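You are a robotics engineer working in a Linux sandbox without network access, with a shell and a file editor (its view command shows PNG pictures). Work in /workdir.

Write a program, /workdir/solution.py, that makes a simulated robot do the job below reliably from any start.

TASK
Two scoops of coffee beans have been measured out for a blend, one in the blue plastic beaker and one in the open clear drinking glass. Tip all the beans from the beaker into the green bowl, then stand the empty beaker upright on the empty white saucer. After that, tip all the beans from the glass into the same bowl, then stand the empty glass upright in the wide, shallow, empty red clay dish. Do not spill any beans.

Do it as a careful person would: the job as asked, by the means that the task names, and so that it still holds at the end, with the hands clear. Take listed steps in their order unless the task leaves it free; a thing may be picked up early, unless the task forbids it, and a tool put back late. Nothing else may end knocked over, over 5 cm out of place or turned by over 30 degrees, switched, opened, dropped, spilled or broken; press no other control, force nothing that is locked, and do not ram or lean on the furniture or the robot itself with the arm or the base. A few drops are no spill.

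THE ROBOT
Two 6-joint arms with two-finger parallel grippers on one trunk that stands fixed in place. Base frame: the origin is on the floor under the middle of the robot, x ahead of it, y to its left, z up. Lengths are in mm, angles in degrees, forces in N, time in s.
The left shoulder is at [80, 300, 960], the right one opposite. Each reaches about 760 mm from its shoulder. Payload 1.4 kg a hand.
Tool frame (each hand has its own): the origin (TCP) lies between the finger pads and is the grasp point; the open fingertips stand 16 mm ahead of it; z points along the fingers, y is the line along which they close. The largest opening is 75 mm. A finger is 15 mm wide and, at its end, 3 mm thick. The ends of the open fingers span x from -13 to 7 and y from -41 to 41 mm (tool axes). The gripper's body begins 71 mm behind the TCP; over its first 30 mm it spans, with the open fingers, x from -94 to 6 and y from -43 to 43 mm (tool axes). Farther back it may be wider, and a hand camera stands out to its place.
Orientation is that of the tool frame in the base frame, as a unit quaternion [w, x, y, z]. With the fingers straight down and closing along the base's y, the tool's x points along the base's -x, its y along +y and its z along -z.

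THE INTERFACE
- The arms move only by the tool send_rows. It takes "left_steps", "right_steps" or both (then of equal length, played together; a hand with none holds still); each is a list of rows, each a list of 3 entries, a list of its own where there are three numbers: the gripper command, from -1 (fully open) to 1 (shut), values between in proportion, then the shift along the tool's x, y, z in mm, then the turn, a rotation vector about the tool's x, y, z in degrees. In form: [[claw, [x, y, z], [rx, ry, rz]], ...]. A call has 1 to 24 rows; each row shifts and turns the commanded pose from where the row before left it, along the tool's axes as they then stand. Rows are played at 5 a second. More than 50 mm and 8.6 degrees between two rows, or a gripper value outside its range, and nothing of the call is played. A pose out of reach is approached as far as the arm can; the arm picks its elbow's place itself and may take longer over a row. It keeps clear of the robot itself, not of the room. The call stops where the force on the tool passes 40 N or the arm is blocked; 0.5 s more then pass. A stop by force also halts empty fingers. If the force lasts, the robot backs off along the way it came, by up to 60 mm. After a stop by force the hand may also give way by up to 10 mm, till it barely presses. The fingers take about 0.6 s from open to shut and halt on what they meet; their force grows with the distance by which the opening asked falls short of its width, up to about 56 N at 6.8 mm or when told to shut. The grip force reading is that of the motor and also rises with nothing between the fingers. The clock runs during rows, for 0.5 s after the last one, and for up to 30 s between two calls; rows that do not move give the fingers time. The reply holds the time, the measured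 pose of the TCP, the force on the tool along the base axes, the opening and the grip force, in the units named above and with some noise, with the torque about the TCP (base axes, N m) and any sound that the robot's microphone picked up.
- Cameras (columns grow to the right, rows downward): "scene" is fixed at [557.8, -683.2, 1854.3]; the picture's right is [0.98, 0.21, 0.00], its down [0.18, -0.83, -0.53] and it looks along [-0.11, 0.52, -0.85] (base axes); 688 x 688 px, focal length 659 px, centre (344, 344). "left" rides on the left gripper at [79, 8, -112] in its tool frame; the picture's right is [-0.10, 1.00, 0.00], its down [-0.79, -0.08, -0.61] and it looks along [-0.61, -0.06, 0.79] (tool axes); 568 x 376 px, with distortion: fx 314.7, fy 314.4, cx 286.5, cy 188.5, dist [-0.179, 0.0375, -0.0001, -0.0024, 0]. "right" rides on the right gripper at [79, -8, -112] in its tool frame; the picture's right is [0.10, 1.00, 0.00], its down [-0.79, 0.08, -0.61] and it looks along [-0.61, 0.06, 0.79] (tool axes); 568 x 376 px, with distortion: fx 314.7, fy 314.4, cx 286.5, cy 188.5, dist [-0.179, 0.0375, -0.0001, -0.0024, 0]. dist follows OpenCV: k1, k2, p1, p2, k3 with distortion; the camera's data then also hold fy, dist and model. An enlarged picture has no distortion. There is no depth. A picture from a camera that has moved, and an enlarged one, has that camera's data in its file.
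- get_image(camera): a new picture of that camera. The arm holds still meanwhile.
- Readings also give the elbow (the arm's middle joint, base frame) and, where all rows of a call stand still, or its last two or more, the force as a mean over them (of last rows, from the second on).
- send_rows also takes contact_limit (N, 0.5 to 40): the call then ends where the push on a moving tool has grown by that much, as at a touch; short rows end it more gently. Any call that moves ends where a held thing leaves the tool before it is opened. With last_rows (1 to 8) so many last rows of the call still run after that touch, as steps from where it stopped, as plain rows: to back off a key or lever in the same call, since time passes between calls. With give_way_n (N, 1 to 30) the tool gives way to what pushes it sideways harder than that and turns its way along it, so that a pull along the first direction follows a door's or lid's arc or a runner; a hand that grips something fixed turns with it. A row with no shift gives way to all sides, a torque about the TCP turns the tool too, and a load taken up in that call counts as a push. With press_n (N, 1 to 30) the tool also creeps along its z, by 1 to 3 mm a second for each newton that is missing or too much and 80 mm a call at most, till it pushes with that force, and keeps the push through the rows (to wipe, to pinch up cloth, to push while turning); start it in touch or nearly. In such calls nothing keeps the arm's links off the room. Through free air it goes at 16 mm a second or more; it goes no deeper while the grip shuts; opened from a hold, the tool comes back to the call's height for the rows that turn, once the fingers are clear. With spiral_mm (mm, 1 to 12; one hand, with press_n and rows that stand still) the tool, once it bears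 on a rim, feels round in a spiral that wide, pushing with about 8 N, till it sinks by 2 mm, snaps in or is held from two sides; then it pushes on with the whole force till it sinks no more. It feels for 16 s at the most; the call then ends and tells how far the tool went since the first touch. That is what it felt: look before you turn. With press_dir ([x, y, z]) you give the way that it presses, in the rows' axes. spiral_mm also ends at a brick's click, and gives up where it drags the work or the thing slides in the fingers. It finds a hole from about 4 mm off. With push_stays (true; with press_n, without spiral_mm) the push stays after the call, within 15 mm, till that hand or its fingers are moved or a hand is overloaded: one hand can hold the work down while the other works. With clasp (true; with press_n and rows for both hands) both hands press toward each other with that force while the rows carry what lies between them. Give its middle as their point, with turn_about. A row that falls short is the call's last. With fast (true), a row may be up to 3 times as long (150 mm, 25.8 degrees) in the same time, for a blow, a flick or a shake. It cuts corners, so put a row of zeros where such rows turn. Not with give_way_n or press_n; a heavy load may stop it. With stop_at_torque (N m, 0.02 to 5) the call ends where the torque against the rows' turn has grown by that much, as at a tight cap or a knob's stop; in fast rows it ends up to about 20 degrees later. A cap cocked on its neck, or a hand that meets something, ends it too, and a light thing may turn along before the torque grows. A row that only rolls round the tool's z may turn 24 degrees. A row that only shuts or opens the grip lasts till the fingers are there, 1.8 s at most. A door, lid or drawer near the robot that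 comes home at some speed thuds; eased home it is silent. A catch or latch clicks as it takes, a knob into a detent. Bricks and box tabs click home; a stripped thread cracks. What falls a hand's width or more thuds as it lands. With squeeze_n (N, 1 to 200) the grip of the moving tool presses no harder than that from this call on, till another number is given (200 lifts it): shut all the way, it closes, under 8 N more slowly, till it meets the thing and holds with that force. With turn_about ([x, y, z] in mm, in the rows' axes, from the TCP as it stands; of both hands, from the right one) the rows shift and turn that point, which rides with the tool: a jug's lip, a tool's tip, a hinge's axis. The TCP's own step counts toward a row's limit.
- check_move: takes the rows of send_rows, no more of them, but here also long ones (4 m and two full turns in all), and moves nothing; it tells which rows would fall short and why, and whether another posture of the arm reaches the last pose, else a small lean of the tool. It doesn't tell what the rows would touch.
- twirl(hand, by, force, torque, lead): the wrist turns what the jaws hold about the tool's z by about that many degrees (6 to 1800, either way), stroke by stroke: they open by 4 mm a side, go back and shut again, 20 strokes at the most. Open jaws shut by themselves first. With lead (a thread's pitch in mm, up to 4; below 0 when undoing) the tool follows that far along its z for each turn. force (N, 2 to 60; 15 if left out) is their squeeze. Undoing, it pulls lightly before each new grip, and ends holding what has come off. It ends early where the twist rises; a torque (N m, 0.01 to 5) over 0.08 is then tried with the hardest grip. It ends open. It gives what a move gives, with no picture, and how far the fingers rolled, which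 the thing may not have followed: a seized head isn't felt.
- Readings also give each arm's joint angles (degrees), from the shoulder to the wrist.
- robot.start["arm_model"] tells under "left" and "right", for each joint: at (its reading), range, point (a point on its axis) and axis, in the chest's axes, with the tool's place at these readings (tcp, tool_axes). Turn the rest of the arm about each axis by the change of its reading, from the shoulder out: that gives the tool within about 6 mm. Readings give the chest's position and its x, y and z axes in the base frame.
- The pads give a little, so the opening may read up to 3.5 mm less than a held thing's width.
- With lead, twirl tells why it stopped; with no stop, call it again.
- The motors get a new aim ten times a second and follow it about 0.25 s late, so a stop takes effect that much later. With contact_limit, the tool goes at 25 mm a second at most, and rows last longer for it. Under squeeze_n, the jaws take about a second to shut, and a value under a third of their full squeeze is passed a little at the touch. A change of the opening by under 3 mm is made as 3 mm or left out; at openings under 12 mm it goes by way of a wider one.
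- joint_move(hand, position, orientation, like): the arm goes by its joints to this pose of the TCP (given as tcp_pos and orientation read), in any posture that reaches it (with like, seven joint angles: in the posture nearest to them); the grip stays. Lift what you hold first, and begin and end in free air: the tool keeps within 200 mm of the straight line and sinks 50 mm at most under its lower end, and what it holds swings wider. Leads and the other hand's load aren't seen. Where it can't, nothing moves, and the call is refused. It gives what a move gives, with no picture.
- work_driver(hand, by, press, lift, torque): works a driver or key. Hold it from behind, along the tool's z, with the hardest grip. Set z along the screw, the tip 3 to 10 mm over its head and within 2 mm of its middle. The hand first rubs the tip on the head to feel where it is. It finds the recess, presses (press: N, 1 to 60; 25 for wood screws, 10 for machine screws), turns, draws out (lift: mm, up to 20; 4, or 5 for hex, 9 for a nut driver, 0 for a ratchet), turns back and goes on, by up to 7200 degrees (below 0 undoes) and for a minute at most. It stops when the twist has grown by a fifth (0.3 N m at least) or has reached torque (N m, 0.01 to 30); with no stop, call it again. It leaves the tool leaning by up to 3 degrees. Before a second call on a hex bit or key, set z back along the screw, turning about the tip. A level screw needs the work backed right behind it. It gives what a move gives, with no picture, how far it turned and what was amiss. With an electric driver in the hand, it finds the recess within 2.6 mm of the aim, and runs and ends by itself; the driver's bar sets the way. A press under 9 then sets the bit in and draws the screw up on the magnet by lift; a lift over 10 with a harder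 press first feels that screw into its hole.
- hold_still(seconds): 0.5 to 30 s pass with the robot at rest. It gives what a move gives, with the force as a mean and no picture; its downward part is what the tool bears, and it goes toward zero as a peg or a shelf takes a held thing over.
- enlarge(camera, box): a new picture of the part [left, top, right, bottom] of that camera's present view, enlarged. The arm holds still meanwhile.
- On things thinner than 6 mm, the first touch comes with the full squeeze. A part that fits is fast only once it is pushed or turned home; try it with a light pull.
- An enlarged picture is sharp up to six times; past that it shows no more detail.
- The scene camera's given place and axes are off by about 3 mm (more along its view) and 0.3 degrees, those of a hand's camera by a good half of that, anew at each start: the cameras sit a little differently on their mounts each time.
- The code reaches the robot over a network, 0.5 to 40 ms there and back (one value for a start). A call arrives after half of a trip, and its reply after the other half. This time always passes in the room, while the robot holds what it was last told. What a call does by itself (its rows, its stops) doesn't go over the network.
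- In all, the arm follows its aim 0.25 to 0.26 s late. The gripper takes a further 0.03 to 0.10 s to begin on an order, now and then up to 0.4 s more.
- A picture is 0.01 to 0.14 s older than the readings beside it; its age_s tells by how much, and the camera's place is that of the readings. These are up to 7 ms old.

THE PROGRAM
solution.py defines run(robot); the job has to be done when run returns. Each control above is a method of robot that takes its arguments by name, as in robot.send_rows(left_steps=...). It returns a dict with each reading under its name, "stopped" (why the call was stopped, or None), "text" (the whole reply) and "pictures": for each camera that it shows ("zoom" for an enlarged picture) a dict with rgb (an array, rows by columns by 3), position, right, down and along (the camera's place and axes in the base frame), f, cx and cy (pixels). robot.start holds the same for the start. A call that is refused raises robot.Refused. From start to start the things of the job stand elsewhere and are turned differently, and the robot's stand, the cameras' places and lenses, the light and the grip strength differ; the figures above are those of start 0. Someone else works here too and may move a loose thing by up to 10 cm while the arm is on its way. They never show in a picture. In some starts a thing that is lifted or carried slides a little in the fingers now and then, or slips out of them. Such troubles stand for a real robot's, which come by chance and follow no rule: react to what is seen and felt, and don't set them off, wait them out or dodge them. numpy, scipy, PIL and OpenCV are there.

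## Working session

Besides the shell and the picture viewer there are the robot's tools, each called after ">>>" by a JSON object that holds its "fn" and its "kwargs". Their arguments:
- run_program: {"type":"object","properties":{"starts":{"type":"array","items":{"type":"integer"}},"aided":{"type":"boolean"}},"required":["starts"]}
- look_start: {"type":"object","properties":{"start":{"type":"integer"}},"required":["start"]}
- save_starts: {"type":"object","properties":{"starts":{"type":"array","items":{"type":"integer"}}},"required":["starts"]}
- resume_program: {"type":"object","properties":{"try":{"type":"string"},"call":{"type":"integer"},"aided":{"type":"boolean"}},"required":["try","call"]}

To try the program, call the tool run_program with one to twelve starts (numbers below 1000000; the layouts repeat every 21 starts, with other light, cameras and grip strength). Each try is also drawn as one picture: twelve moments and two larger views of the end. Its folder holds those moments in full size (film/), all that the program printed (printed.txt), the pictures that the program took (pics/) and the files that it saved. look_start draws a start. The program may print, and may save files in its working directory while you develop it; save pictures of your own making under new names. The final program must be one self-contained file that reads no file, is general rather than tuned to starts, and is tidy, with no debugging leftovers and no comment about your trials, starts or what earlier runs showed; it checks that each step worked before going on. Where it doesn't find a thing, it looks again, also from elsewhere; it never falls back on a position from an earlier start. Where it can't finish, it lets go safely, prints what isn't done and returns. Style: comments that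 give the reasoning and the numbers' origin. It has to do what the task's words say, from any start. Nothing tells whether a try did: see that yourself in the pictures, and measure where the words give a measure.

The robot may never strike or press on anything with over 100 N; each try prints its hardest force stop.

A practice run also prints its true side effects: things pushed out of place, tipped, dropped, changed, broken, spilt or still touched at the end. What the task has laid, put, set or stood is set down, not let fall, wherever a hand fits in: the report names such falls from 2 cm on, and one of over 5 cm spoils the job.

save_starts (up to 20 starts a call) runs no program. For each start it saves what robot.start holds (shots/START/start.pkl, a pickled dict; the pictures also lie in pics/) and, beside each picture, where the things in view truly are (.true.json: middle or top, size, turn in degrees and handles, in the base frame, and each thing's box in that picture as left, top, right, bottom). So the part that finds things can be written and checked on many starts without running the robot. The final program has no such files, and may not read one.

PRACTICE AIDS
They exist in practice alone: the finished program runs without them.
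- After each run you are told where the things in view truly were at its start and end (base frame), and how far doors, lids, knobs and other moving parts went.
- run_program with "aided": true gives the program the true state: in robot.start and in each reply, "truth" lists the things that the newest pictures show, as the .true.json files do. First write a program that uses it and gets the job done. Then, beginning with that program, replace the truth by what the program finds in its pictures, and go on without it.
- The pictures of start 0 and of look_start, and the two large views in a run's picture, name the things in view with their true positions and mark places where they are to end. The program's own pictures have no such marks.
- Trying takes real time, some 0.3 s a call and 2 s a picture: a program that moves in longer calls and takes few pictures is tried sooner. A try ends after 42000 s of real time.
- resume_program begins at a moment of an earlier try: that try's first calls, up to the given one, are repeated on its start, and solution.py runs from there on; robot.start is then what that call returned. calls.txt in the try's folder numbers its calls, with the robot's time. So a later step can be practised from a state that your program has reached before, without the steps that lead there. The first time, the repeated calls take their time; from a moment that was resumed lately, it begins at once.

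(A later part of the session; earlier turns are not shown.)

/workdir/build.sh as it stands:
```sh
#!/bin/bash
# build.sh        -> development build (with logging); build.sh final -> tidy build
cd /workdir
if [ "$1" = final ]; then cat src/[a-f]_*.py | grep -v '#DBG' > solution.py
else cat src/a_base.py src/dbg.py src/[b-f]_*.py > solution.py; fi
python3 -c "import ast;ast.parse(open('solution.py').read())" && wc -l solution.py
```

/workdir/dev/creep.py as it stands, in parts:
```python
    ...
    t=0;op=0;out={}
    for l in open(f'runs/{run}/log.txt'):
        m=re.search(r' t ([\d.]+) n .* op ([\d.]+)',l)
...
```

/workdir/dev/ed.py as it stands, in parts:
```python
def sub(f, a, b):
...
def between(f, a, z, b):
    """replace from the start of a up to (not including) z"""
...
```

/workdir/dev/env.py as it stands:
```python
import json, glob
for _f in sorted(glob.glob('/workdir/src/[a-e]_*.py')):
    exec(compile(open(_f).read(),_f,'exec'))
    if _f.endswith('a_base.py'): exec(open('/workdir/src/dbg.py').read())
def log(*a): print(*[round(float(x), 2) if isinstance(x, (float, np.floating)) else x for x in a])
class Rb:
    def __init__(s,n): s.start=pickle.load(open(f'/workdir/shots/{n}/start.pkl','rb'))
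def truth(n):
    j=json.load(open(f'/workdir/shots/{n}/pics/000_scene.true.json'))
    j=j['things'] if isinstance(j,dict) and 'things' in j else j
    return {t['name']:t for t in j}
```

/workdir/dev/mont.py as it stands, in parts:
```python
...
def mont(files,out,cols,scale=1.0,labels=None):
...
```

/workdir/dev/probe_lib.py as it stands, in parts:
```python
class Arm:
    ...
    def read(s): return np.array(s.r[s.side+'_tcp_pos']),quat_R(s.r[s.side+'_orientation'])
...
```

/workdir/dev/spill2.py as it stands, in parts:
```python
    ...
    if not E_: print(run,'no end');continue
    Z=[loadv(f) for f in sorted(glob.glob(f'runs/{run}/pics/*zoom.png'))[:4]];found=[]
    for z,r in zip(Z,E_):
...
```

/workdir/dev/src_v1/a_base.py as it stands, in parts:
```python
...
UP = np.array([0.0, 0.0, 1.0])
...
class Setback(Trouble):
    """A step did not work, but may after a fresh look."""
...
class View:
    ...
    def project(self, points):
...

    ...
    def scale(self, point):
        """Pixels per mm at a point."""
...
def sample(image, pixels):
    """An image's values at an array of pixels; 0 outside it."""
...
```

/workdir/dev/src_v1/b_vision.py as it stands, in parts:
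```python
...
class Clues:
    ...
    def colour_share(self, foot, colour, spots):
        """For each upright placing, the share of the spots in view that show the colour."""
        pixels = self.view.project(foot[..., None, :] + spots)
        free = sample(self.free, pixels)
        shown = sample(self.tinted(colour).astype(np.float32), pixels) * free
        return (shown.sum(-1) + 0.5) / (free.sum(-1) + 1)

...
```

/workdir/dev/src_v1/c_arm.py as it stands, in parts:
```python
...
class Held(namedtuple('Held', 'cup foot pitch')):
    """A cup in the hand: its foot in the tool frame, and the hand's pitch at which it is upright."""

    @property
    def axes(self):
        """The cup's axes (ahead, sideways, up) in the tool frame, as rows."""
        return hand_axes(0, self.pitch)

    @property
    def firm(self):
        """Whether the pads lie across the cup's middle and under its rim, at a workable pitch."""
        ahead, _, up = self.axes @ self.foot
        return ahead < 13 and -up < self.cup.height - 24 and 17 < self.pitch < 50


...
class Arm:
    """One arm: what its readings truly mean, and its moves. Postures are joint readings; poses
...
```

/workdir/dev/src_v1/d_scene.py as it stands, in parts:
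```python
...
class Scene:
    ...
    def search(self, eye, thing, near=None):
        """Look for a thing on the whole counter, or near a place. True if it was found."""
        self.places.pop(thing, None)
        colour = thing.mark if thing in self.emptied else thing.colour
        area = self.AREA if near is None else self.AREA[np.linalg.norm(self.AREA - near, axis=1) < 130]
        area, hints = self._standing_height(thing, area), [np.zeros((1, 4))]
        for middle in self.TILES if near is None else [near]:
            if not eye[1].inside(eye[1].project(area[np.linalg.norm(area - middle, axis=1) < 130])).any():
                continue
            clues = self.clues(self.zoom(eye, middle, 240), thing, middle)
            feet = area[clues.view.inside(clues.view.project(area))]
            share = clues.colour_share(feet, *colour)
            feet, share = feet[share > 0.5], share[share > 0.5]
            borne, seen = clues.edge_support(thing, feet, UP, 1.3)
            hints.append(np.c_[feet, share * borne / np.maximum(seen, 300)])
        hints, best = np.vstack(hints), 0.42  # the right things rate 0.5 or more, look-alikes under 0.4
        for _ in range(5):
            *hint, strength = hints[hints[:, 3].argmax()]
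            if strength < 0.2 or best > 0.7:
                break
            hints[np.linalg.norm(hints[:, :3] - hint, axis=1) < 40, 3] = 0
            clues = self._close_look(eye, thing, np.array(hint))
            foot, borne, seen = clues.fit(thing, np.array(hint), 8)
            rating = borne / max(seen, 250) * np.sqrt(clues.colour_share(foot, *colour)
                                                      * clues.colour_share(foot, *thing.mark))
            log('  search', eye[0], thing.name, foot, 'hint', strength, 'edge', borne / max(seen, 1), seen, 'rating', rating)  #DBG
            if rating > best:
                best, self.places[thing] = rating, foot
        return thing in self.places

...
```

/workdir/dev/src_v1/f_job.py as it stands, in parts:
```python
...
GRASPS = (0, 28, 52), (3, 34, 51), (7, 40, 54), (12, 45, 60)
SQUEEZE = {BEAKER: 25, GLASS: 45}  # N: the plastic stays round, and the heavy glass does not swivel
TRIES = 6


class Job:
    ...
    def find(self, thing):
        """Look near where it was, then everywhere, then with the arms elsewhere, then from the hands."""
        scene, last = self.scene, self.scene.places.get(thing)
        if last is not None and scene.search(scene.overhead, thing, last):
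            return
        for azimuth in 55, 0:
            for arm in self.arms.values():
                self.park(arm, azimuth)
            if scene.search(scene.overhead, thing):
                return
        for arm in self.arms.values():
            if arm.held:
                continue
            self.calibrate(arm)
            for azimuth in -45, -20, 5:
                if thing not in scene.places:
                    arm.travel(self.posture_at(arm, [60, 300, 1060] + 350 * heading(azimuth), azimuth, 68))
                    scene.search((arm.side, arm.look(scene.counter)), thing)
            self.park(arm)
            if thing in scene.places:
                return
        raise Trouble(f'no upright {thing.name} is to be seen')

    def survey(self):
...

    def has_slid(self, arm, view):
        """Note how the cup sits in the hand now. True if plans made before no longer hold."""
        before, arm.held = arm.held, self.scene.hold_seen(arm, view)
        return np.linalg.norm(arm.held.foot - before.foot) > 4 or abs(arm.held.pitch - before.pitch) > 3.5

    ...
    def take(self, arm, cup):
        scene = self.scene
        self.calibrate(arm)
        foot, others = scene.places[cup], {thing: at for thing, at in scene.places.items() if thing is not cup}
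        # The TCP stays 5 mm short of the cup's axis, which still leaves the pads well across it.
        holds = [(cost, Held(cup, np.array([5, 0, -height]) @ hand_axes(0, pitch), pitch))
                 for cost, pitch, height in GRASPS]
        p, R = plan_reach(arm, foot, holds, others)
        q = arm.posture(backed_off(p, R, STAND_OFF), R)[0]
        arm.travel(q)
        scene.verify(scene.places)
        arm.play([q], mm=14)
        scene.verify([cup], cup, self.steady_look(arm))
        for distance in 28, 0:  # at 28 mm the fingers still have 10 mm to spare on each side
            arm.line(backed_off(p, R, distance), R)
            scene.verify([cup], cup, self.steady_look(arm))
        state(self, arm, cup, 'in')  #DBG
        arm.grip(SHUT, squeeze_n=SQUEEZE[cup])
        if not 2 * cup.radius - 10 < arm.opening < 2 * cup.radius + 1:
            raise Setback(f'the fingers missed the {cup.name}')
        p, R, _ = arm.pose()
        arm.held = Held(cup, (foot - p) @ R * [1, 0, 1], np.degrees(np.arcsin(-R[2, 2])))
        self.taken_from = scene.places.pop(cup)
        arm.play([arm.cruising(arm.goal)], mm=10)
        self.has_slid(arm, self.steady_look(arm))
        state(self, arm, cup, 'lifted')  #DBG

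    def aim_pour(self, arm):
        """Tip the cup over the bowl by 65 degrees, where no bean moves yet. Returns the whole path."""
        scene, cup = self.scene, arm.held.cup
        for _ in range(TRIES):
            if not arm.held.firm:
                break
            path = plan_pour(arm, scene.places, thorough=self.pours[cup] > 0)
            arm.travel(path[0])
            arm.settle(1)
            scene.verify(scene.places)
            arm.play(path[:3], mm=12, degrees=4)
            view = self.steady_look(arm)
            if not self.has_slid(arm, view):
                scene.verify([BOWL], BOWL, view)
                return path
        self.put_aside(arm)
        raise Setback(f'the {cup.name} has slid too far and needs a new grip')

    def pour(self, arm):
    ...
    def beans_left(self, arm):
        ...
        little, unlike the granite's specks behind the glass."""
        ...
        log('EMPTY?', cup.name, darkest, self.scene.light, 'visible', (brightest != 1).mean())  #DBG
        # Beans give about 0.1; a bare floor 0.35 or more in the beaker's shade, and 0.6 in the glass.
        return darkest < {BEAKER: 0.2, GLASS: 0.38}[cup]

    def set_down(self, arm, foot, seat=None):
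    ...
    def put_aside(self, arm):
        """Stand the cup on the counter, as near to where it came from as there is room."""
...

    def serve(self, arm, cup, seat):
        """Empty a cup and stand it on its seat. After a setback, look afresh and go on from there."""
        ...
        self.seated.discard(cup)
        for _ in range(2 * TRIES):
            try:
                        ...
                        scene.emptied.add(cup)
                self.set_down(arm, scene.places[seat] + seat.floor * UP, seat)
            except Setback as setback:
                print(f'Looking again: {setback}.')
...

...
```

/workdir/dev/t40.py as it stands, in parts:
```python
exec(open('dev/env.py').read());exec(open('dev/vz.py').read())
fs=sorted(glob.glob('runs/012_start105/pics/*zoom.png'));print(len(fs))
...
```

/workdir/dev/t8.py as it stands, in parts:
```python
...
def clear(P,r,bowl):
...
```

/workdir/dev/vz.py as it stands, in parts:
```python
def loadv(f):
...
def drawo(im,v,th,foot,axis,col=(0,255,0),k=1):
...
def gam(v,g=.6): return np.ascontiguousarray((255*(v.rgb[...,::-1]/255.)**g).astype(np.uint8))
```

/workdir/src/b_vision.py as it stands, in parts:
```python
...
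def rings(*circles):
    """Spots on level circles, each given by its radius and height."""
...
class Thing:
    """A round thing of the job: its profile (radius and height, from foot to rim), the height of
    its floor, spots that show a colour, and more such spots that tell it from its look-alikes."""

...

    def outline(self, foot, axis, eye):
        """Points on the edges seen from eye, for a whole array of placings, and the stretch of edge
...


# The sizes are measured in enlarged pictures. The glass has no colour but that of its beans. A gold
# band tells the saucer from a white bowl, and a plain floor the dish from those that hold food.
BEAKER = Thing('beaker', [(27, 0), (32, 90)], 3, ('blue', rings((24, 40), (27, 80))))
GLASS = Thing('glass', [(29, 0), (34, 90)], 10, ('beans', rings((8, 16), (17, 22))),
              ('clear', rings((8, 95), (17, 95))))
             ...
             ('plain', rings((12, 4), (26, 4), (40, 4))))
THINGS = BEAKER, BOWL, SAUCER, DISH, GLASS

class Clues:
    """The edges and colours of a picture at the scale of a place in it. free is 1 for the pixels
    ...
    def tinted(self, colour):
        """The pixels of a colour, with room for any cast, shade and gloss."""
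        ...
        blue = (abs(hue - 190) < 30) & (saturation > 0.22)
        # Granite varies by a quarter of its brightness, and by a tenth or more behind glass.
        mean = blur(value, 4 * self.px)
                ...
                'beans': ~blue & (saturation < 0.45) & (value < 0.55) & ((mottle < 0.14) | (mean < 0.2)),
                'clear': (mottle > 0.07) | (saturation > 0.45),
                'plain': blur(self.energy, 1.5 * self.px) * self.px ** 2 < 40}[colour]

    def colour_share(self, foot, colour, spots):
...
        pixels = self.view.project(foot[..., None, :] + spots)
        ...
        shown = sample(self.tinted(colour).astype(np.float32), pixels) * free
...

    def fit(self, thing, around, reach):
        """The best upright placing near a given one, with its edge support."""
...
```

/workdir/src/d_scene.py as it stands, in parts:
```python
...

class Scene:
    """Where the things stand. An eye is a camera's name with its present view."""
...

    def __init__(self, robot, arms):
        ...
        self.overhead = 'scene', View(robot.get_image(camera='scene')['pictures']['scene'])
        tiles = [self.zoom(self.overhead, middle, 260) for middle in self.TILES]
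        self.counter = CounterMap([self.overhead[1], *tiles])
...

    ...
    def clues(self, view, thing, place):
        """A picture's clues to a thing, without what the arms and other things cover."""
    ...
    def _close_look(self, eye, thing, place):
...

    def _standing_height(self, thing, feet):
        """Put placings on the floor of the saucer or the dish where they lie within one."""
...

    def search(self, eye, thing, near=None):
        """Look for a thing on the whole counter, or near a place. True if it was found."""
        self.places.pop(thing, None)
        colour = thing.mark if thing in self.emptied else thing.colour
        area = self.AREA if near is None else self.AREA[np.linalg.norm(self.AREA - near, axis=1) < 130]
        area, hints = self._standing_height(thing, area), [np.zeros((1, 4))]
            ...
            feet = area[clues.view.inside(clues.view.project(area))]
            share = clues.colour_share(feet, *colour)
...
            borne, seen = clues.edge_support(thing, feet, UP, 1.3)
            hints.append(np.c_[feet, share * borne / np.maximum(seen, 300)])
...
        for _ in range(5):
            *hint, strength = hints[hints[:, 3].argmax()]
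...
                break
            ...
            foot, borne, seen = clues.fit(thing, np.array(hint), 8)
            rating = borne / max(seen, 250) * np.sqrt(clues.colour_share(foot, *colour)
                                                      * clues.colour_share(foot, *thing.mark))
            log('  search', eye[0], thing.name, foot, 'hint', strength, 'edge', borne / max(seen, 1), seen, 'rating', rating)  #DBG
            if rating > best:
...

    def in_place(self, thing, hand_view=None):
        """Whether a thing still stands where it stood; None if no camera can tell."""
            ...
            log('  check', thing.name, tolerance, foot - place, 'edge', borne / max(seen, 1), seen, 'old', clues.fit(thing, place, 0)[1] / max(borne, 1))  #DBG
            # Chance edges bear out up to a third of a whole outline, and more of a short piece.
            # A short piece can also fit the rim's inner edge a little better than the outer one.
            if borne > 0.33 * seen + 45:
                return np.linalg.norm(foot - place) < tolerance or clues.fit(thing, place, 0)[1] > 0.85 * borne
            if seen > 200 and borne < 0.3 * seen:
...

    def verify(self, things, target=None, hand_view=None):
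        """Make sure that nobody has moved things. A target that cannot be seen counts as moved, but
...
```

View /workdir/pics/show.png

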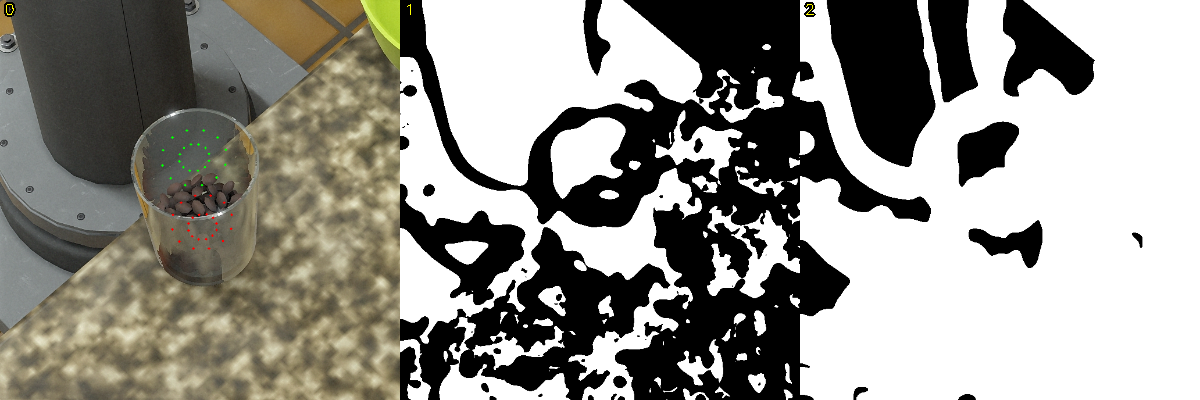

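```bash
cd /workdir && cp -r src dev/src_v1 && python3 - <<'E'
exec(open('/workdir/dev/ed.py').read())
# colours saturate
sub(B,'''        """For each upright placing, the share of the spots in view that show the colour."""''',
'''        """For each upright placing, how well the spots in view show the colour. Three in five
        count as all, since gloss, shade and the backdrop of the glass take some away."""''')
sub(B,"        return (shown.sum(-1) + 0.5) / (free.sum(-1) + 1)","        return np.minimum((shown.sum(-1) + 0.5) / (free.sum(-1) + 1) / 0.6, 1)")
sub(D,"feet, share = feet[share > 0.5], share[share > 0.5]","feet, share = feet[share > 0.6], share[share > 0.6]")
sub(D,"hints, best = np.vstack(hints), 0.42  # the right things rate 0.5 or more, look-alikes under 0.4","hints, best = np.vstack(hints), 0.52  # the right things rate 0.6 or more, look-alikes under 0.5")
sub(D,"if strength < 0.2 or best > 0.7:","if strength < 0.25 or best > 0.8:")
E
cat dev/ed.py; ls dev | tr '\n' ' '; ls runs | tr '\n' ' '
```

```text
def sub(f, a, b):
    s = open(f).read(); assert s.count(a) == 1, (f, s.count(a), a[:60]); open(f, 'w').write(s.replace(a, b))
def between(f, a, z, b):
    """replace from the start of a up to (not including) z"""
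    s = open(f).read(); assert s.count(a) == 1, (f, s.count(a), a[:60]); i = s.index(a); j = len(s) if z is None else s.index(z, i + len(a))
    open(f, 'w').write(s[:i] + b + s[j:])
A, B, C, D, E, F, G = ['/workdir/src/' + n + '.py' for n in 'a_base b_vision c_arm d_scene e_plan f_job dbg'.split()]
cand.pkl creep.py ed.py edge.py env.py kin.py lg.sh loc.py loc1.pkl m1.png m2.png mont.py p1.py p2.py p3.py p4.py probe_lib.py show.py spill.py spill2.py src_v1 sum.sh summ.py t1.py t10.py t11.py t12.py t13.py t14.py t15.py t16.py t17.py t18.py t19.py t2.py t20.py t21.py t3.py t30.py t31.py t32.py t33.py t4.py t40.py t5.py t6.py t7.py t8.py t9.py vis0.py vz.py 003_start0 004_start0 004_start24 004_start9 005_start36 006_start1 006_start11 006_start13 006_start14 006_start19 006_start2 006_start22 006_start3 006_start4 006_start5 006_start6 006_start8 007_start19 007_start4 008_start19 009_start2 009_start4 010_start38 010_start4 010_start40 010_start47 011_start38 011_start42 011_start43 011_start45 011_start49 011_start50 011_start52 011_start58 012_start100 012_start101 012_start102 012_start103 012_start104 012_start105 012_start106 012_start107 012_start108 012_start109 012_start110 012_start111 
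```

```bash
cd /workdir && grep -c "0.6, 1)" src/b_vision.py; nproc; cat > dev/t41.py <<'E'
# offline search on the saved tiles: all candidates, true against false
exec(open('dev/env.py').read());exec(open('dev/vz.py').read())
import re,multiprocessing as mp
src=open('src/d_scene.py').read().replace('or best > 0.8','');exec(src)
def one(run):
    cv2.setNumThreads(1)
    Z=[loadv(f) for f in sorted(glob.glob(f'runs/{run}/pics/*zoom.png'))[:4]]
    P=eval(next(l for l in open(f'runs/{run}/log.txt') if l.startswith('PLACES'))[7:])
    S=Scene.__new__(Scene);S.arms={};S.places={};S.emptied=set();S.overhead='scene',loadv(sorted(glob.glob(f'runs/{run}/pics/*scene.png'))[-1])
    def zoom(eye,point,half):
        v=min(Z,key=lambda v:abs(v.project(point)-v.size/2).max())
        if half>200: return v
        h=half*v.scale(point);c=v.project(point);k=688/(2*h);w=copy.copy(v)
        M=np.array([[k,0,344-k*c[0]],[0,k,344-k*c[1]]]);w.rgb=cv2.warpAffine(v.rgb,M,(688,688),flags=cv2.INTER_CUBIC,borderMode=cv2.BORDER_REFLECT)
        w.f=v.f*k;w.centre=(v.centre-c)*k+344;w.size=np.array([688,688]);return w
    S.zoom=zoom;out=[];L=[]
    globals()['log']=lambda *a:L.append(a)
    for t in THINGS:
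        L.clear();t0=time.time();S.search(S.overhead,t)
        good=[(a[-1],a[5],i) for i,a in enumerate(L) if np.linalg.norm(a[3]-P[t.name])<8];bad=[(a[-1],a[3]) for a in L if np.linalg.norm(a[3]-P[t.name])>=8]
        out.append((t.name,max(good,default=(0,0,9)),max(bad,default=(0,np.zeros(3)),key=lambda x:x[0]),time.time()-t0))
    return out
runs=sys.argv[1:]
with mp.Pool(4) as p: R=p.map(one,runs)
for i,t in enumerate(THINGS):
    g=sorted((r[i][1],n[9:]) for r,n in zip(R,runs));b=sorted(((r[i][2][0],n[9:],r[i][2][1][:2].round()) for r,n in zip(R,runs)),key=lambda x:-x[0])
    print(t.name,'true',' '.join(f'{x[0][0]:.2f}(h{x[0][1]:.2f}#{x[0][2]},{x[1]})' for x in g[:4]),'worst rank',max(x[0][2] for x in g),'| false',' '.join(f'{x[0]:.2f}({x[1]},{x[2]})' for x in b[:4]),'t %.1f'%max(r[i][3] for r in R))
E
OMP_NUM_THREADS=1 timeout 550 python3 dev/t41.py $(cd runs; ls -d 010_* 011_* 012_*)
```

```text
1
2
beaker true 0.77(h0.74#0,4) 0.82(h0.80#0,106) 0.84(h0.87#0,111) 0.87(h0.89#0,58) worst rank 0 | false 0.34(107,[591. 132.]) 0.32(58,[474. 214.]) 0.28(45,[523. 196.]) 0.26(4,[447.  76.]) t 1.6
bowl true 0.91(h0.92#0,111) 0.94(h0.95#0,45) 0.97(h0.98#0,107) 0.98(h0.95#0,47) worst rank 0 | false 0.35(43,[552. -84.]) 0.34(103,[628. -91.]) 0.33(109,[604.  44.]) 0.29(38,[492. -84.]) t 2.1
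saucer true 0.71(h0.99#0,49) 0.84(h0.95#0,42) 0.95(h0.99#0,109) 0.97(h0.99#0,58) worst rank 1 | false 0.31(110,[ 785. -506.]) 0.29(107,[ 531. -155.]) 0.28(45,[589. -74.]) 0.28(38,[ 619. -558.]) t 3.7
dish true 0.59(h0.77#0,47) 0.63(h0.69#0,111) 0.70(h0.73#0,42) 0.74(h0.83#0,102) worst rank 0 | false 0.50(100,[641.  20.]) 0.49(42,[510. -54.]) 0.48(49,[616.  10.]) 0.48(43,[554. -54.]) t 2.5
glass true 0.58(h0.54#0,38) 0.58(h0.54#0,38) 0.59(h0.62#0,49) 0.64(h0.64#0,103) worst rank 0 | false 0.57(109,[746. 470.]) 0.46(40,[ 794. -108.]) 0.46(38,[ 742. -194.]) 0.46(38,[ 742. -194.]) t 5.2
```

```bash
cd /workdir && cat > dev/t42.py <<'E'
exec(open('dev/env.py').read());exec(open('dev/vz.py').read())
ims=[]
for run,foot in (('012_start109',[746,470]),('010_start40',[794,-108]),('011_start38',[742,-194]),('011_start38',None),('011_start49',None)):
    Z=[loadv(f) for f in sorted(glob.glob(f'runs/{run}/pics/*zoom.png'))[:4]]
    P=eval(next(l for l in open(f'runs/{run}/log.txt') if l.startswith('PLACES'))[7:])
    foot=np.array(P['glass'] if foot is None else foot+[900.])
    v=min(Z,key=lambda v:abs(v.project(foot)-v.size/2).max())
    c=Clues(v,foot,np.ones(v.rgb.shape[:2],np.float32));f,b,s=c.fit(GLASS,foot,2)
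    print(run,b/s,c.colour_share(foot,*GLASS.colour),c.colour_share(foot,*GLASS.mark))
    im=cv2.resize(gam(v,.8),None,fx=2,fy=2,interpolation=cv2.INTER_CUBIC);drawo(im,v,GLASS,foot,UP,k=2)
    ims.append(cv2.getRectSubPix(im,(360,360),tuple(2*v.project(foot+45*UP))))
mont(ims,'pics/show.png',5)
E
python3 dev/t42.py
```

```text
012_start109 0.8089729391301221 0.63821614 1.0
010_start40 0.48104947877511806 1.0 1.0
011_start38 0.5051889955354583 1.0 1.0
011_start38 0.6645883867768947 0.9 1.0
011_start49 0.6243877889406246 1.0 1.0
```

View /workdir/pics/show.png

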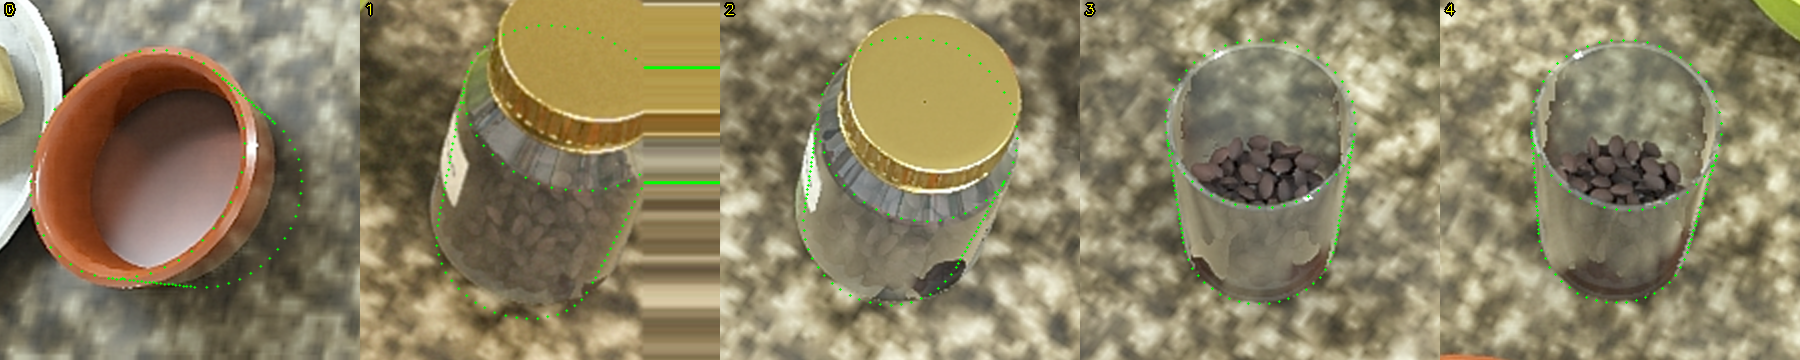

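```bash
cd /workdir && python3 - <<'E'
exec(open('/workdir/dev/ed.py').read())
between(B,'    """A round thing of the job:','    def outline','''    """A round thing of the job: the side of the arm that works at it, its profile (radius and height,
    from foot to rim), the height of its floor, spots that show a colour, and more such spots that
    tell it from its look-alikes."""

    def __init__(self, name, side, profile, floor, colour, mark=None):
        self.name, self.side, self.profile, self.floor = name, side, profile, floor
        self.colour, self.mark = colour, mark or colour
        self.radius, self.height = profile[-1]

''')
between(B,'# The sizes are measured','THINGS = ','''# The sizes are measured in enlarged pictures. The glass has no colour but that of its beans, and
# its open mouth tells it from the coffee jar. A gold band tells the saucer from a white bowl, and
# a plain floor the dish from those that hold food.
BEAKER = Thing('beaker', 'left', [(27, 0), (32, 90)], 3, ('blue', rings((24, 40), (27, 80))))
SAUCER = Thing('saucer', 'left', [(35, 0), (59.5, 15)], 5, ('white', rings((25, 5), (46, 10))),
               ('gold', rings((57, 15), (58, 15))))
BOWL = Thing('bowl', 'left', [(36, 0), (50, 12), (66, 35), (75, 75)], 5,
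             ('green', rings((62, 55), (68, 70))))
GLASS = Thing('glass', 'right', [(29, 0), (34, 90)], 10, ('beans', rings((8, 16), (17, 22))),
              ('lidless', rings((8, 95), (17, 95))))
DISH = Thing('dish', 'right', [(62, 0), (68, 36)], 4, ('red', rings((40, 20), (59, 26))),
             ('plain', rings((12, 4), (26, 4), (40, 4))))
''')
sub(B,"'clear': (mottle > 0.07) | (saturation > 0.45),","'lidless': (abs(hue - 47) > 14) | (saturation < 0.35) | (mottle > 0.14),")
between(D,"    def _standing_height","    def search",'''    def _placings(self, thing, near):
        """Where a thing may stand: within its arm's reach, and beside the other things or on a seat."""
        feet = self.AREA[np.linalg.norm(self.AREA - self.arms[thing.side].chain.points[1], axis=1) < 790]
        if near is not None:  # things are moved by up to 100 mm
            feet = feet[np.linalg.norm(feet - near, axis=1) < 130]
        for other, foot in self.places.items():
            apart = np.linalg.norm(feet - foot, axis=1)
            if thing in CUPS and other in SEATS:
                feet[apart < other.radius - 20, 2] += other.floor
            elif not (thing in SEATS and other in CUPS):
                feet = feet[apart > other.radius]
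        return feet

''')
between(D,"        area = self.AREA if near is None","        for middle in","        area, hints = self._placings(thing, near), [np.zeros((1, 4))]\n")
sub(B,"THINGS = BEAKER, BOWL, SAUCER, DISH, GLASS","CUPS, SEATS = (BEAKER, GLASS), (SAUCER, DISH)\nTHINGS = BEAKER, BOWL, SAUCER, DISH, GLASS  # the boldest first, as each may hide part of the next")
s=open('dev/t41.py').read().replace("S.arms={};","S.arms=type('A',(dict,),dict(values=lambda s:[]))({k:Arm(Rb(0),k) for k in('left','right')});").replace('Pool(4)','Pool(2)');open('dev/t41.py','w').write(s)
E
OMP_NUM_THREADS=1 timeout 550 python3 dev/t41.py $(cd runs; ls -d 010_* 011_* 012_*)
```

```text
beaker true 0.77(h0.74#0,4) 0.82(h0.80#0,106) 0.84(h0.87#0,111) 0.87(h0.89#0,58) worst rank 0 | false 0.34(107,[591. 132.]) 0.32(58,[474. 214.]) 0.28(45,[523. 196.]) 0.26(4,[447.  76.]) t 0.7
bowl true 0.91(h0.92#0,111) 0.94(h0.95#0,45) 0.97(h0.98#0,107) 0.98(h0.95#0,47) worst rank 0 | false 0.35(43,[552. -84.]) 0.34(103,[628. -91.]) 0.33(109,[604.  44.]) 0.29(38,[492. -84.]) t 0.9
saucer true 0.71(h0.99#0,49) 0.84(h0.95#0,42) 0.95(h0.99#0,109) 0.97(h0.99#0,58) worst rank 1 | false 0.29(106,[598.  24.]) 0.29(107,[ 531. -155.]) 0.28(40,[605.   4.]) 0.26(101,[802. 358.]) t 1.3
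dish true 0.59(h0.77#0,47) 0.63(h0.69#0,111) 0.70(h0.73#0,42) 0.74(h0.83#0,102) worst rank 0 | false 0.55(101,[ 517. -399.]) 0.46(110,[ 625. -377.]) 0.43(52,[ 572. -417.]) 0.38(106,[ 502. -374.]) t 1.0
glass true 0.14(h0.74#0,102) 0.16(h0.84#0,107) 0.28(h0.79#0,111) 0.35(h0.82#0,4) worst rank 0 | false 0.40(40,[ 794. -108.]) 0.40(42,[ 780. -169.]) 0.36(109,[482. -66.]) 0.36(103,[ 798. -112.]) t 2.0
```

```bash
cd /workdir && cp src/b_vision.py /tmp/b.bak && python3 - <<'E'
exec(open('/workdir/dev/ed.py').read())
sub(B,"'lidless': (abs(hue - 47) > 14) | (saturation < 0.35) | (mottle > 0.14),","'lidless': value >= 0,")
E
OMP_NUM_THREADS=1 timeout 280 python3 dev/t41.py $(cd runs; ls -d 010_* 011_* 012_*) | tail -1
python3 - <<'E'
exec(open('/workdir/dev/ed.py').read())
sub(B,"('beans', rings((8, 16), (17, 22)))","('lidless', rings((8, 16), (17, 22)))")
E
OMP_NUM_THREADS=1 timeout 280 python3 dev/t41.py $(cd runs; ls -d 010_* 011_* 012_*) | tail -1; cp /tmp/b.bak src/b_vision.py
```

```text
glass true 0.58(h0.54#0,38) 0.58(h0.54#0,38) 0.59(h0.62#0,49) 0.64(h0.64#0,103) worst rank 0 | false 0.46(40,[ 794. -108.]) 0.46(38,[ 742. -194.]) 0.46(38,[ 742. -194.]) 0.43(107,[794. -98.]) t 2.2
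glass true 0.64(h0.64#2,103) 0.65(h0.62#1,49) 0.66(h0.59#0,38) 0.66(h0.59#0,38) worst rank 2 | false 0.67(103,[ 776. -460.]) 0.52(42,[756.  46.]) 0.48(38,[742.  -6.]) 0.48(38,[742.  -6.]) t 4.1
```

```bash
cd /workdir && python3 - <<'E'
exec(open('/workdir/dev/ed.py').read())
between(B,'    """A round thing of the job:','        self.radius, self.height','''    """A round thing of the job: the side of the arm that works at it, its profile (radius and height,
    from foot to rim), the height of its floor, and its tints: colours with the spots that show them."""

    def __init__(self, name, side, profile, floor, *tints):
        self.name, self.side, self.profile, self.floor, self.tints = name, side, profile, floor, tints
''')
between(B,'# The sizes are measured','BEAKER = ','''# The sizes are measured in enlarged pictures. The glass has no colour but that of its beans. A gold
# band tells the saucer from a white bowl, and a plain floor the dish from those that hold food.
''')
sub(B,""",
              ('lidless', rings((8, 95), (17, 95))))""",")")
sub(B,"                'lidless': (abs(hue - 47) > 14) | (saturation < 0.35) | (mottle > 0.14),\n","")
sub(B,"        # Granite varies by a quarter of its brightness, and by a tenth or more behind glass.","        # Granite varies by a quarter of its brightness, beans behind glass by about a tenth.")
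between(B,"    def colour_share","    def fit",'''    def colour_share(self, foot, tints):
        """For each upright placing, how well the spots in view show their colours. Three in five
        count as all, since gloss and shade take some away."""
        share = np.ones(foot.shape[:-1])
        for colour, spots in tints:
            pixels = self.view.project(foot[..., None, :] + spots)
            free = sample(self.free, pixels)
            shown = sample(self.tinted(colour).astype(np.float32), pixels) * free
            share = share * np.minimum((shown.sum(-1) + 0.5) / (free.sum(-1) + 1) / 0.6, 1)
        return share

''')
sub(D,"colour = thing.mark if thing in self.emptied else thing.colour","tints = () if thing is GLASS and thing in self.emptied else thing.tints")
sub(D,"share = clues.colour_share(feet, *colour)","share = clues.colour_share(feet, tints[:1])")
between(D,"            rating = borne / max(seen, 250)","            log('  search'","            rating = borne / max(seen, 250) * np.sqrt(clues.colour_share(foot, tints))\n")
sub(D,"    def in_place(self",'''    def pinpoint(self, thing):
        """Take a thing's exact place from the scene camera, if it can make out the outline there."""
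        place = self.places[thing]
        foot, borne, seen = self._close_look(self.overhead, thing, place).fit(thing, place, 20)
        if convincing(borne, seen):
            self.places[thing] = foot

    def in_place(self''')
sub(D,"""            # Chance edges bear out up to a third of a whole outline, and more of a short piece.
            # A short piece can also fit the rim's inner edge a little better than the outer one.
            if borne > 0.33 * seen + 45:
""","""            if convincing(borne, seen):
                # A short piece of outline can fit the rim's inner edge a little better than the outer one.
""")
sub(D,"class Scene:",'''def convincing(borne, seen):
    """Chance edges bear out up to a third of a whole outline, and more of a short piece."""
    return borne > 0.33 * seen + 45


class Scene:''')
sub(F,"""            if thing in scene.places:
                return
        raise""","""            if thing in scene.places:
                scene.pinpoint(thing)
                return
        raise""")
# creep tolerance
sub(F,"def has_slid(self, arm, view):","def has_slid(self, arm, view, limit=4):")
sub(F,'''True if plans made before no longer hold."""''','''True if it has moved by over limit mm or degrees."""''')
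sub(F,"return np.linalg.norm(arm.held.foot - before.foot) > 4 or abs(arm.held.pitch - before.pitch) > 3.5","return max(np.linalg.norm(arm.held.foot - before.foot), abs(arm.held.pitch - before.pitch)) > limit")
sub(F,"""        for _ in range(TRIES):
            if not arm.held.firm:""","""        for limit in 4, 8, 10, 10:  # a cup that creeps never comes to rest, and the bowl is wide enough
            if not arm.held.firm:""")
sub(F,"if not self.has_slid(arm, view):\n                scene.verify([BOWL]","if not self.has_slid(arm, view, limit):\n                scene.verify([BOWL]")
sub(F,"""        self.put_aside(arm)
        raise Setback(f'the {cup.name} has slid too far and needs a new grip')
""","""        self.grip_anew(arm)
""")
sub(F,"        scene, cup = self.scene, arm.held.cup\n        for limit","        scene = self.scene\n        for limit")
sub(F,"    def serve(self",'''    def grip_anew(self, arm):
        name = arm.held.cup.name
        self.put_aside(arm)
        raise Setback(f'the {name} has slid too far and needs a new grip')

    def serve(self''')
sub(F,"""                self.set_down(arm, scene.places[seat] + seat.floor * UP, seat)
""","""                if arm.held.height < seat.height + 4:  # the fingers would land on the seat's rim
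                    self.grip_anew(arm)
                self.set_down(arm, scene.places[seat] + seat.floor * UP, seat)
""")
sub(C,"""    @property
    def firm(self):""","""    @property
    def height(self):
        \"\"\"How high on the cup the TCP is.\"\"\"
        return -self.axes[2] @ self.foot

    @property
    def firm(self):""")
sub(C,"""        ahead, _, up = self.axes @ self.foot
        return ahead < 13 and -up < self.cup.height - 24 and 17 < self.pitch < 50""","""        return self.axes[0] @ self.foot < 13 and 28 < self.height < self.cup.height - 24 and 17 < self.pitch < 50""")
sub(F,"TRIES = 6\n","TRIES = 12\n");sub(F,"range(2 * TRIES)","range(TRIES)")
sub(F,"""# Beans give about 0.1; a bare floor 0.35 or more in the beaker's shade, and 0.6 in the glass.
        return darkest < {BEAKER: 0.2, GLASS: 0.38}[cup]""","""# Beans give up to 0.11; a bare floor 0.23 or more in the beaker's shade, and 0.45 in the glass.
        return darkest < {BEAKER: 0.18, GLASS: 0.35}[cup]""")
sub(F,"GLASS: 45}","GLASS: 27}")
E
./build.sh; OMP_NUM_THREADS=1 timeout 280 python3 dev/t41.py 012_start105 012_start109 012_start102 011_start38 | cut -c1-150
```

```text
1246 solution.py
beaker true 0.90(h0.94#0,105) 0.93(h0.90#0,109) 0.96(h0.93#0,102) 0.97(h0.88#0,38) worst rank 0 | false 0.00(105,[0. 0.]) 0.00(109,[0. 0.]) 0.00(102,[
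bowl true 0.98(h0.99#0,105) 0.99(h0.99#0,38) 0.99(h0.95#0,102) 0.99(h0.93#0,109) worst rank 0 | false 0.33(109,[604.  44.]) 0.32(38,[492. -84.]) 0.27(
saucer true 0.95(h0.99#0,109) 0.99(h0.99#0,38) 1.00(h0.98#0,105) 1.00(h1.00#0,102) worst rank 0 | false 0.24(38,[798. 374.]) 0.20(102,[570. 374.]) 0.1
dish true 0.74(h0.83#0,102) 0.77(h0.73#0,109) 0.82(h0.82#0,38) 0.86(h0.88#0,105) worst rank 0 | false 0.29(102,[ 595. -338.]) 0.27(38,[ 538. -410.]) 0
glass true 0.58(h0.54#0,38) 0.75(h0.68#0,105) 0.75(h0.74#0,102) 0.77(h0.66#0,109) worst rank 0 | false 0.46(38,[ 742. -194.]) 0.40(105,[ 812. -204.]) 
```

>>> {"fn": "run_program", "kwargs": {"starts": [100,105,58,52], "aided": true}}

```text
start 100: the program crashed; ended at 62 s after 73 calls; force stops 0; side effects: tooth mug is still touched; picture: runs/013_start100/film.png
truly, at the start (base frame, mm): tooth mug middle [513.0, 161.0, 945.0], turned 168.0 degrees; green bowl middle [633.0, 22.0, 938.0], turned -179.0 degrees; saucer middle [568.0, 293.0, 908.0], turned 80.0 degrees; juice glass middle [619.0, -124.0, 945.0], turned 67.0 degrees; clay dish middle [529.0, -273.0, 918.0], turned 65.0 degrees; cutlery top drawer middle [602.0, 350.0, 760.0], slid to 0.0 (shut 0.0, open 270.0); linen top drawer middle [601.0, -260.0, 738.0], slid to 0.0 (shut 0.0, open 270.0); cutlery second drawer middle [602.0, 350.0, 597.0], slid to 0.0 (shut 0.0, open 270.0); sauce bowl middle [770.0, 310.0, 930.0], turned 90.0 degrees; tomato middle [800.0, 180.0, 928.0], turned 88.0 degrees; tomato middle [802.0, 121.0, 926.0], turned 93.0 degrees
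truly, at the end (base frame, mm): tooth mug middle [485.0, 168.0, 1110.0], turned 166.0 degrees; green bowl middle [633.0, 22.0, 938.0], turned -179.0 degrees; saucer middle [568.0, 293.0, 908.0], turned 80.0 degrees; juice glass middle [619.0, -124.0, 945.0], turned 67.0 degrees; clay dish middle [529.0, -273.0, 918.0], turned 65.0 degrees; tomato middle [800.0, 180.0, 928.0], turned 88.0 degrees; sauce bowl middle [770.0, 310.0, 930.0], turned 90.0 degrees; tomato middle [802.0, 121.0, 926.0], turned 93.0 degrees; tomato dish middle [830.0, 150.0, 913.0], turned 90.0 degrees; tomato middle [856.0, 177.0, 924.0], turned 90.0 degrees; tomato middle [862.0, 116.0, 928.0], turned 90.0 degrees; lid of the coffee beans jar middle [800.0, -100.0, 1004.0], turned -90.0 degrees
truly, parts that move: cutlery top drawer slides from 0 (shut) to 270 (open) mm: 0 at the start, 0 to 0 on the way, 0 at the end; linen top drawer slides from 0 (shut) to 270 (open) mm: 0 at the start, 0 to 0 on the way, 0 at the end; cutlery second drawer slides from 0 (shut) to 270 (open) mm: 0 at the start, 0 to 0 on the way, 0 at the end
Traceback (most recent call last):
  File "solution.py", line 1241, in run
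    job.work()
    ~~~~~~~~^^
  File "solution.py", line 1212, in work
    self.serve(self.arms['left'], BEAKER, SAUCER)
    ~~~~~~~~~~^^^^^^^^^^^^^^^^^^^^^^^^^^^^^^^^^^^
  File "solution.py", line 1190, in serve
    self.pour(arm)
    ~~~~~~~~~^^^^^
  File "solution.py", line 1070, in pour
    cup, path = arm.held.cup, self.aim_pour(arm)
                              ~~~~~~~~~~~~~^^^^^
  File "solution.py", line 1058, in aim_pour
    path = plan_pour(arm, scene.places, thorough=self.pours[cup] > 0)
                                                            ^^^
NameError: name 'cup' is not defined

start 105: the program crashed; ended at 59 s after 69 calls; force stops 0; side effects: tooth mug is still touched; picture: runs/013_start105/film.png
truly, at the start (base frame, mm): tooth mug middle [527.0, 89.0, 945.0], turned -78.0 degrees; green bowl middle [509.0, -60.0, 938.0], turned -175.0 degrees; saucer middle [641.0, 102.0, 908.0], turned -88.0 degrees; juice glass middle [491.0, -270.0, 945.0], turned 63.0 degrees; clay dish middle [577.0, -435.0, 918.0], turned -98.0 degrees; cutlery top drawer middle [602.0, 250.0, 760.0], slid to 0.0 (shut 0.0, open 270.0); linen top drawer middle [601.0, -360.0, 738.0], slid to 0.0 (shut 0.0, open 270.0); cutlery second drawer middle [602.0, 250.0, 597.0], slid to 0.0 (shut 0.0, open 270.0); small clay dish middle [760.0, 370.0, 920.0], turned 90.0 degrees; oven temperature dial middle [203.0, 607.0, 795.0], turned to 0.0 degrees (shut 0.0, open 260.0); sauce bowl middle [770.0, 210.0, 930.0], turned 90.0 degrees; spray bottle middle [300.0, 670.0, 1035.0], turned 90.0 degrees; spray bottle trigger middle [300.0, 633.0, 1125.0], turned to -0.0 degrees (shut 0.0, open 20.0); piece of cured cheese middle [836.0, 346.0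, 919.0], turned -150.0 degrees
truly, at the end (base frame, mm): tooth mug middle [505.0, 98.0, 1103.0], turned -79.0 degrees; green bowl middle [509.0, -60.0, 938.0], turned -175.0 degrees; saucer middle [641.0, 102.0, 908.0], turned -88.0 degrees; juice glass middle [491.0, -270.0, 945.0], turned 63.0 degrees; clay dish middle [577.0, -435.0, 918.0], turned -98.0 degrees; sauce bowl middle [770.0, 210.0, 930.0], turned 90.0 degrees; tomato middle [800.0, 80.0, 928.0], turned 88.0 degrees; tomato middle [802.0, 21.0, 926.0], turned 93.0 degrees; tomato dish middle [830.0, 50.0, 913.0], turned 90.0 degrees; tomato middle [856.0, 77.0, 924.0], turned 90.0 degrees; tomato middle [862.0, 16.0, 928.0], turned 90.0 degrees; small clay dish middle [760.0, 370.0, 920.0], turned 90.0 degrees; lid of the coffee beans jar middle [800.0, -200.0, 1004.0], turned -90.0 degrees
truly, parts that move: cutlery top drawer slides from 0 (shut) to 270 (open) mm: 0 at the start, 0 to 0 on the way, 0 at the end; linen top drawer slides from 0 (shut) to 270 (open) mm: 0 at the start, 0 to 0 on the way, 0 at the end; cutlery second drawer slides from 0 (shut) to 270 (open) mm: 0 at the start, 0 to 0 on the way, 0 at the end; oven temperature dial turns from 0 (shut) to 260 (open) degrees: 0 at the start, 0 to 0 on the way, 0 at the end; spray bottle trigger turns from 0 (shut) to 20 (open) degrees: -0 at the start, -0 to -0 on the way, -0 at the end; deep fryer heat dial turns from 270 (shut) to 0 (open) degrees: 270 at the start, 270 to 270 on the way, 270 at the end; oven mode dial turns from 0 (shut) to 270 (open) degrees: 0 at the start, 0 to 0 on the way, 0 at the end
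Traceback (most recent call last):
  File "solution.py", line 1241, in run
    job.work()
    ~~~~~~~~^^
  File "solution.py", line 1212, in work
    self.serve(self.arms['left'], BEAKER, SAUCER)
    ~~~~~~~~~~^^^^^^^^^^^^^^^^^^^^^^^^^^^^^^^^^^^
  File "solution.py", line 1190, in serve
    self.pour(arm)
    ~~~~~~~~~^^^^^
  File "solution.py", line 1070, in pour
    cup, path = arm.held.cup, self.aim_pour(arm)
                              ~~~~~~~~~~~~~^^^^^
  File "solution.py", line 1058, in aim_pour
    path = plan_pour(arm, scene.places, thorough=self.pours[cup] > 0)
                                                            ^^^
NameError: name 'cup' is not defined

start 58: the program crashed; ended at 60 s after 71 calls; force stops 0; side effects: tooth mug is still touched; picture: runs/013_start58/film.png
truly, at the start (base frame, mm): tooth mug middle [513.0, 161.0, 945.0], turned 168.0 degrees; green bowl middle [633.0, 22.0, 938.0], turned -179.0 degrees; saucer middle [568.0, 293.0, 908.0], turned 80.0 degrees; juice glass middle [619.0, -124.0, 945.0], turned 67.0 degrees; clay dish middle [529.0, -273.0, 918.0], turned 65.0 degrees; cutlery top drawer middle [602.0, 350.0, 760.0], slid to 0.0 (shut 0.0, open 270.0); linen top drawer middle [601.0, -260.0, 738.0], slid to 0.0 (shut 0.0, open 270.0); cutlery second drawer middle [602.0, 350.0, 597.0], slid to 0.0 (shut 0.0, open 270.0); sauce bowl middle [770.0, 310.0, 930.0], turned 90.0 degrees; tomato middle [800.0, 180.0, 928.0], turned 88.0 degrees; tomato middle [802.0, 121.0, 926.0], turned 93.0 degrees
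truly, at the end (base frame, mm): tooth mug middle [481.0, 170.0, 1096.0], turned 165.0 degrees; green bowl middle [633.0, 22.0, 938.0], turned -179.0 degrees; saucer middle [568.0, 293.0, 908.0], turned 80.0 degrees; juice glass middle [619.0, -124.0, 945.0], turned 67.0 degrees; clay dish middle [529.0, -273.0, 918.0], turned 65.0 degrees; tomato middle [800.0, 180.0, 928.0], turned 88.0 degrees; sauce bowl middle [770.0, 310.0, 930.0], turned 90.0 degrees; tomato middle [802.0, 121.0, 926.0], turned 93.0 degrees; tomato dish middle [830.0, 150.0, 913.0], turned 90.0 degrees; tomato middle [862.0, 116.0, 928.0], turned 90.0 degrees; lid of the coffee beans jar middle [800.0, -100.0, 1004.0], turned -90.0 degrees
truly, parts that move: cutlery top drawer slides from 0 (shut) to 270 (open) mm: 0 at the start, 0 to 0 on the way, 0 at the end; linen top drawer slides from 0 (shut) to 270 (open) mm: 0 at the start, 0 to 0 on the way, 0 at the end; cutlery second drawer slides from 0 (shut) to 270 (open) mm: 0 at the start, 0 to 0 on the way, 0 at the end; spray bottle trigger turns from 0 (shut) to 20 (open) degrees: -0 at the start, -0 to -0 on the way, -0 at the end; oven temperature dial turns from 0 (shut) to 260 (open) degrees: 0 at the start, 0 to 0 on the way, 0 at the end
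Traceback (most recent call last):
  File "solution.py", line 1241, in run
    job.work()
    ~~~~~~~~^^
  File "solution.py", line 1212, in work
    self.serve(self.arms['left'], BEAKER, SAUCER)
    ~~~~~~~~~~^^^^^^^^^^^^^^^^^^^^^^^^^^^^^^^^^^^
  File "solution.py", line 1190, in serve
    self.pour(arm)
    ~~~~~~~~~^^^^^
  File "solution.py", line 1070, in pour
    cup, path = arm.held.cup, self.aim_pour(arm)
                              ~~~~~~~~~~~~~^^^^^
  File "solution.py", line 1058, in aim_pour
    path = plan_pour(arm, scene.places, thorough=self.pours[cup] > 0)
                                                            ^^^
NameError: name 'cup' is not defined

start 52: the program crashed; ended at 60 s after 75 calls; force stops 0; side effects: tooth mug is still touched; picture: runs/013_start52/film.png
truly, at the start (base frame, mm): tooth mug middle [500.0, 161.0, 945.0], turned -151.0 degrees; green bowl middle [590.0, -56.0, 938.0], turned -67.0 degrees; saucer middle [632.0, 136.0, 908.0], turned -100.0 degrees; juice glass middle [660.0, -253.0, 945.0], turned 8.0 degrees; clay dish middle [609.0, -411.0, 918.0], turned 15.0 degrees; cutlery top drawer middle [602.0, 250.0, 760.0], slid to 0.0 (shut 0.0, open 270.0); linen top drawer middle [601.0, -360.0, 738.0], slid to 0.0 (shut 0.0, open 270.0); cutlery second drawer middle [602.0, 250.0, 597.0], slid to 0.0 (shut 0.0, open 270.0); oven temperature dial middle [203.0, 607.0, 795.0], turned to 0.0 degrees (shut 0.0, open 260.0); small clay dish middle [760.0, 370.0, 920.0], turned 90.0 degrees; sauce bowl middle [770.0, 210.0, 930.0], turned 90.0 degrees; spray bottle middle [300.0, 670.0, 1035.0], turned 90.0 degrees; spray bottle trigger middle [300.0, 633.0, 1125.0], turned to -0.0 degrees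 (shut 0.0, open 20.0); jar of coffee beans middle [800.0, -200.0, 954.0], turned -90.0 degrees; linen middle drawer middle [597.0, -360.0, 512.0], slid to -0.0 (shut 0.0, open 270.0); lid of the coffee beans jar middle [800.0, -200.0, 1004.0], turned -90.0 degrees
truly, at the end (base frame, mm): tooth mug middle [474.0, 171.0, 1100.0], turned -146.0 degrees; green bowl middle [590.0, -56.0, 938.0], turned -67.0 degrees; saucer middle [632.0, 136.0, 908.0], turned -100.0 degrees; juice glass middle [660.0, -253.0, 945.0], turned 8.0 degrees; clay dish middle [609.0, -411.0, 918.0], turned 15.0 degrees; sauce bowl middle [770.0, 210.0, 930.0], turned 90.0 degrees; cutlery top drawer middle [602.0, 250.0, 760.0], slid to 0.0 (shut 0.0, open 270.0); tomato middle [800.0, 80.0, 928.0], turned 88.0 degrees; small clay dish middle [760.0, 370.0, 920.0], turned 90.0 degrees; tomato middle [802.0, 21.0, 926.0], turned 93.0 degrees; tomato dish middle [830.0, 50.0, 913.0], turned 90.0 degrees; tomato middle [856.0, 77.0, 924.0], turned 90.0 degrees
truly, parts that move: cutlery top drawer slides from 0 (shut) to 270 (open) mm: 0 at the start, 0 to 0 on the way, 0 at the end; linen top drawer slides from 0 (shut) to 270 (open) mm: 0 at the start, 0 to 0 on the way, 0 at the end; cutlery second drawer slides from 0 (shut) to 270 (open) mm: 0 at the start, 0 to 0 on the way, 0 at the end; oven temperature dial turns from 0 (shut) to 260 (open) degrees: 0 at the start, 0 to 0 on the way, 0 at the end; spray bottle trigger turns from 0 (shut) to 20 (open) degrees: -0 at the start, -0 to -0 on the way, -0 at the end; linen middle drawer slides from 0 (shut) to 270 (open) mm: -0 at the start, -0 to -0 on the way, -0 at the end
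Traceback (most recent call last):
  File "solution.py", line 1241, in run
    job.work()
    ~~~~~~~~^^
  File "solution.py", line 1212, in work
    self.serve(self.arms['left'], BEAKER, SAUCER)
    ~~~~~~~~~~^^^^^^^^^^^^^^^^^^^^^^^^^^^^^^^^^^^
  File "solution.py", line 1190, in serve
    self.pour(arm)
    ~~~~~~~~~^^^^^
  File "solution.py", line 1070, in pour
    cup, path = arm.held.cup, self.aim_pour(arm)
                              ~~~~~~~~~~~~~^^^^^
  File "solution.py", line 1058, in aim_pour
    path = plan_pour(arm, scene.places, thorough=self.pours[cup] > 0)
                                                            ^^^
NameError: name 'cup' is not defined
```

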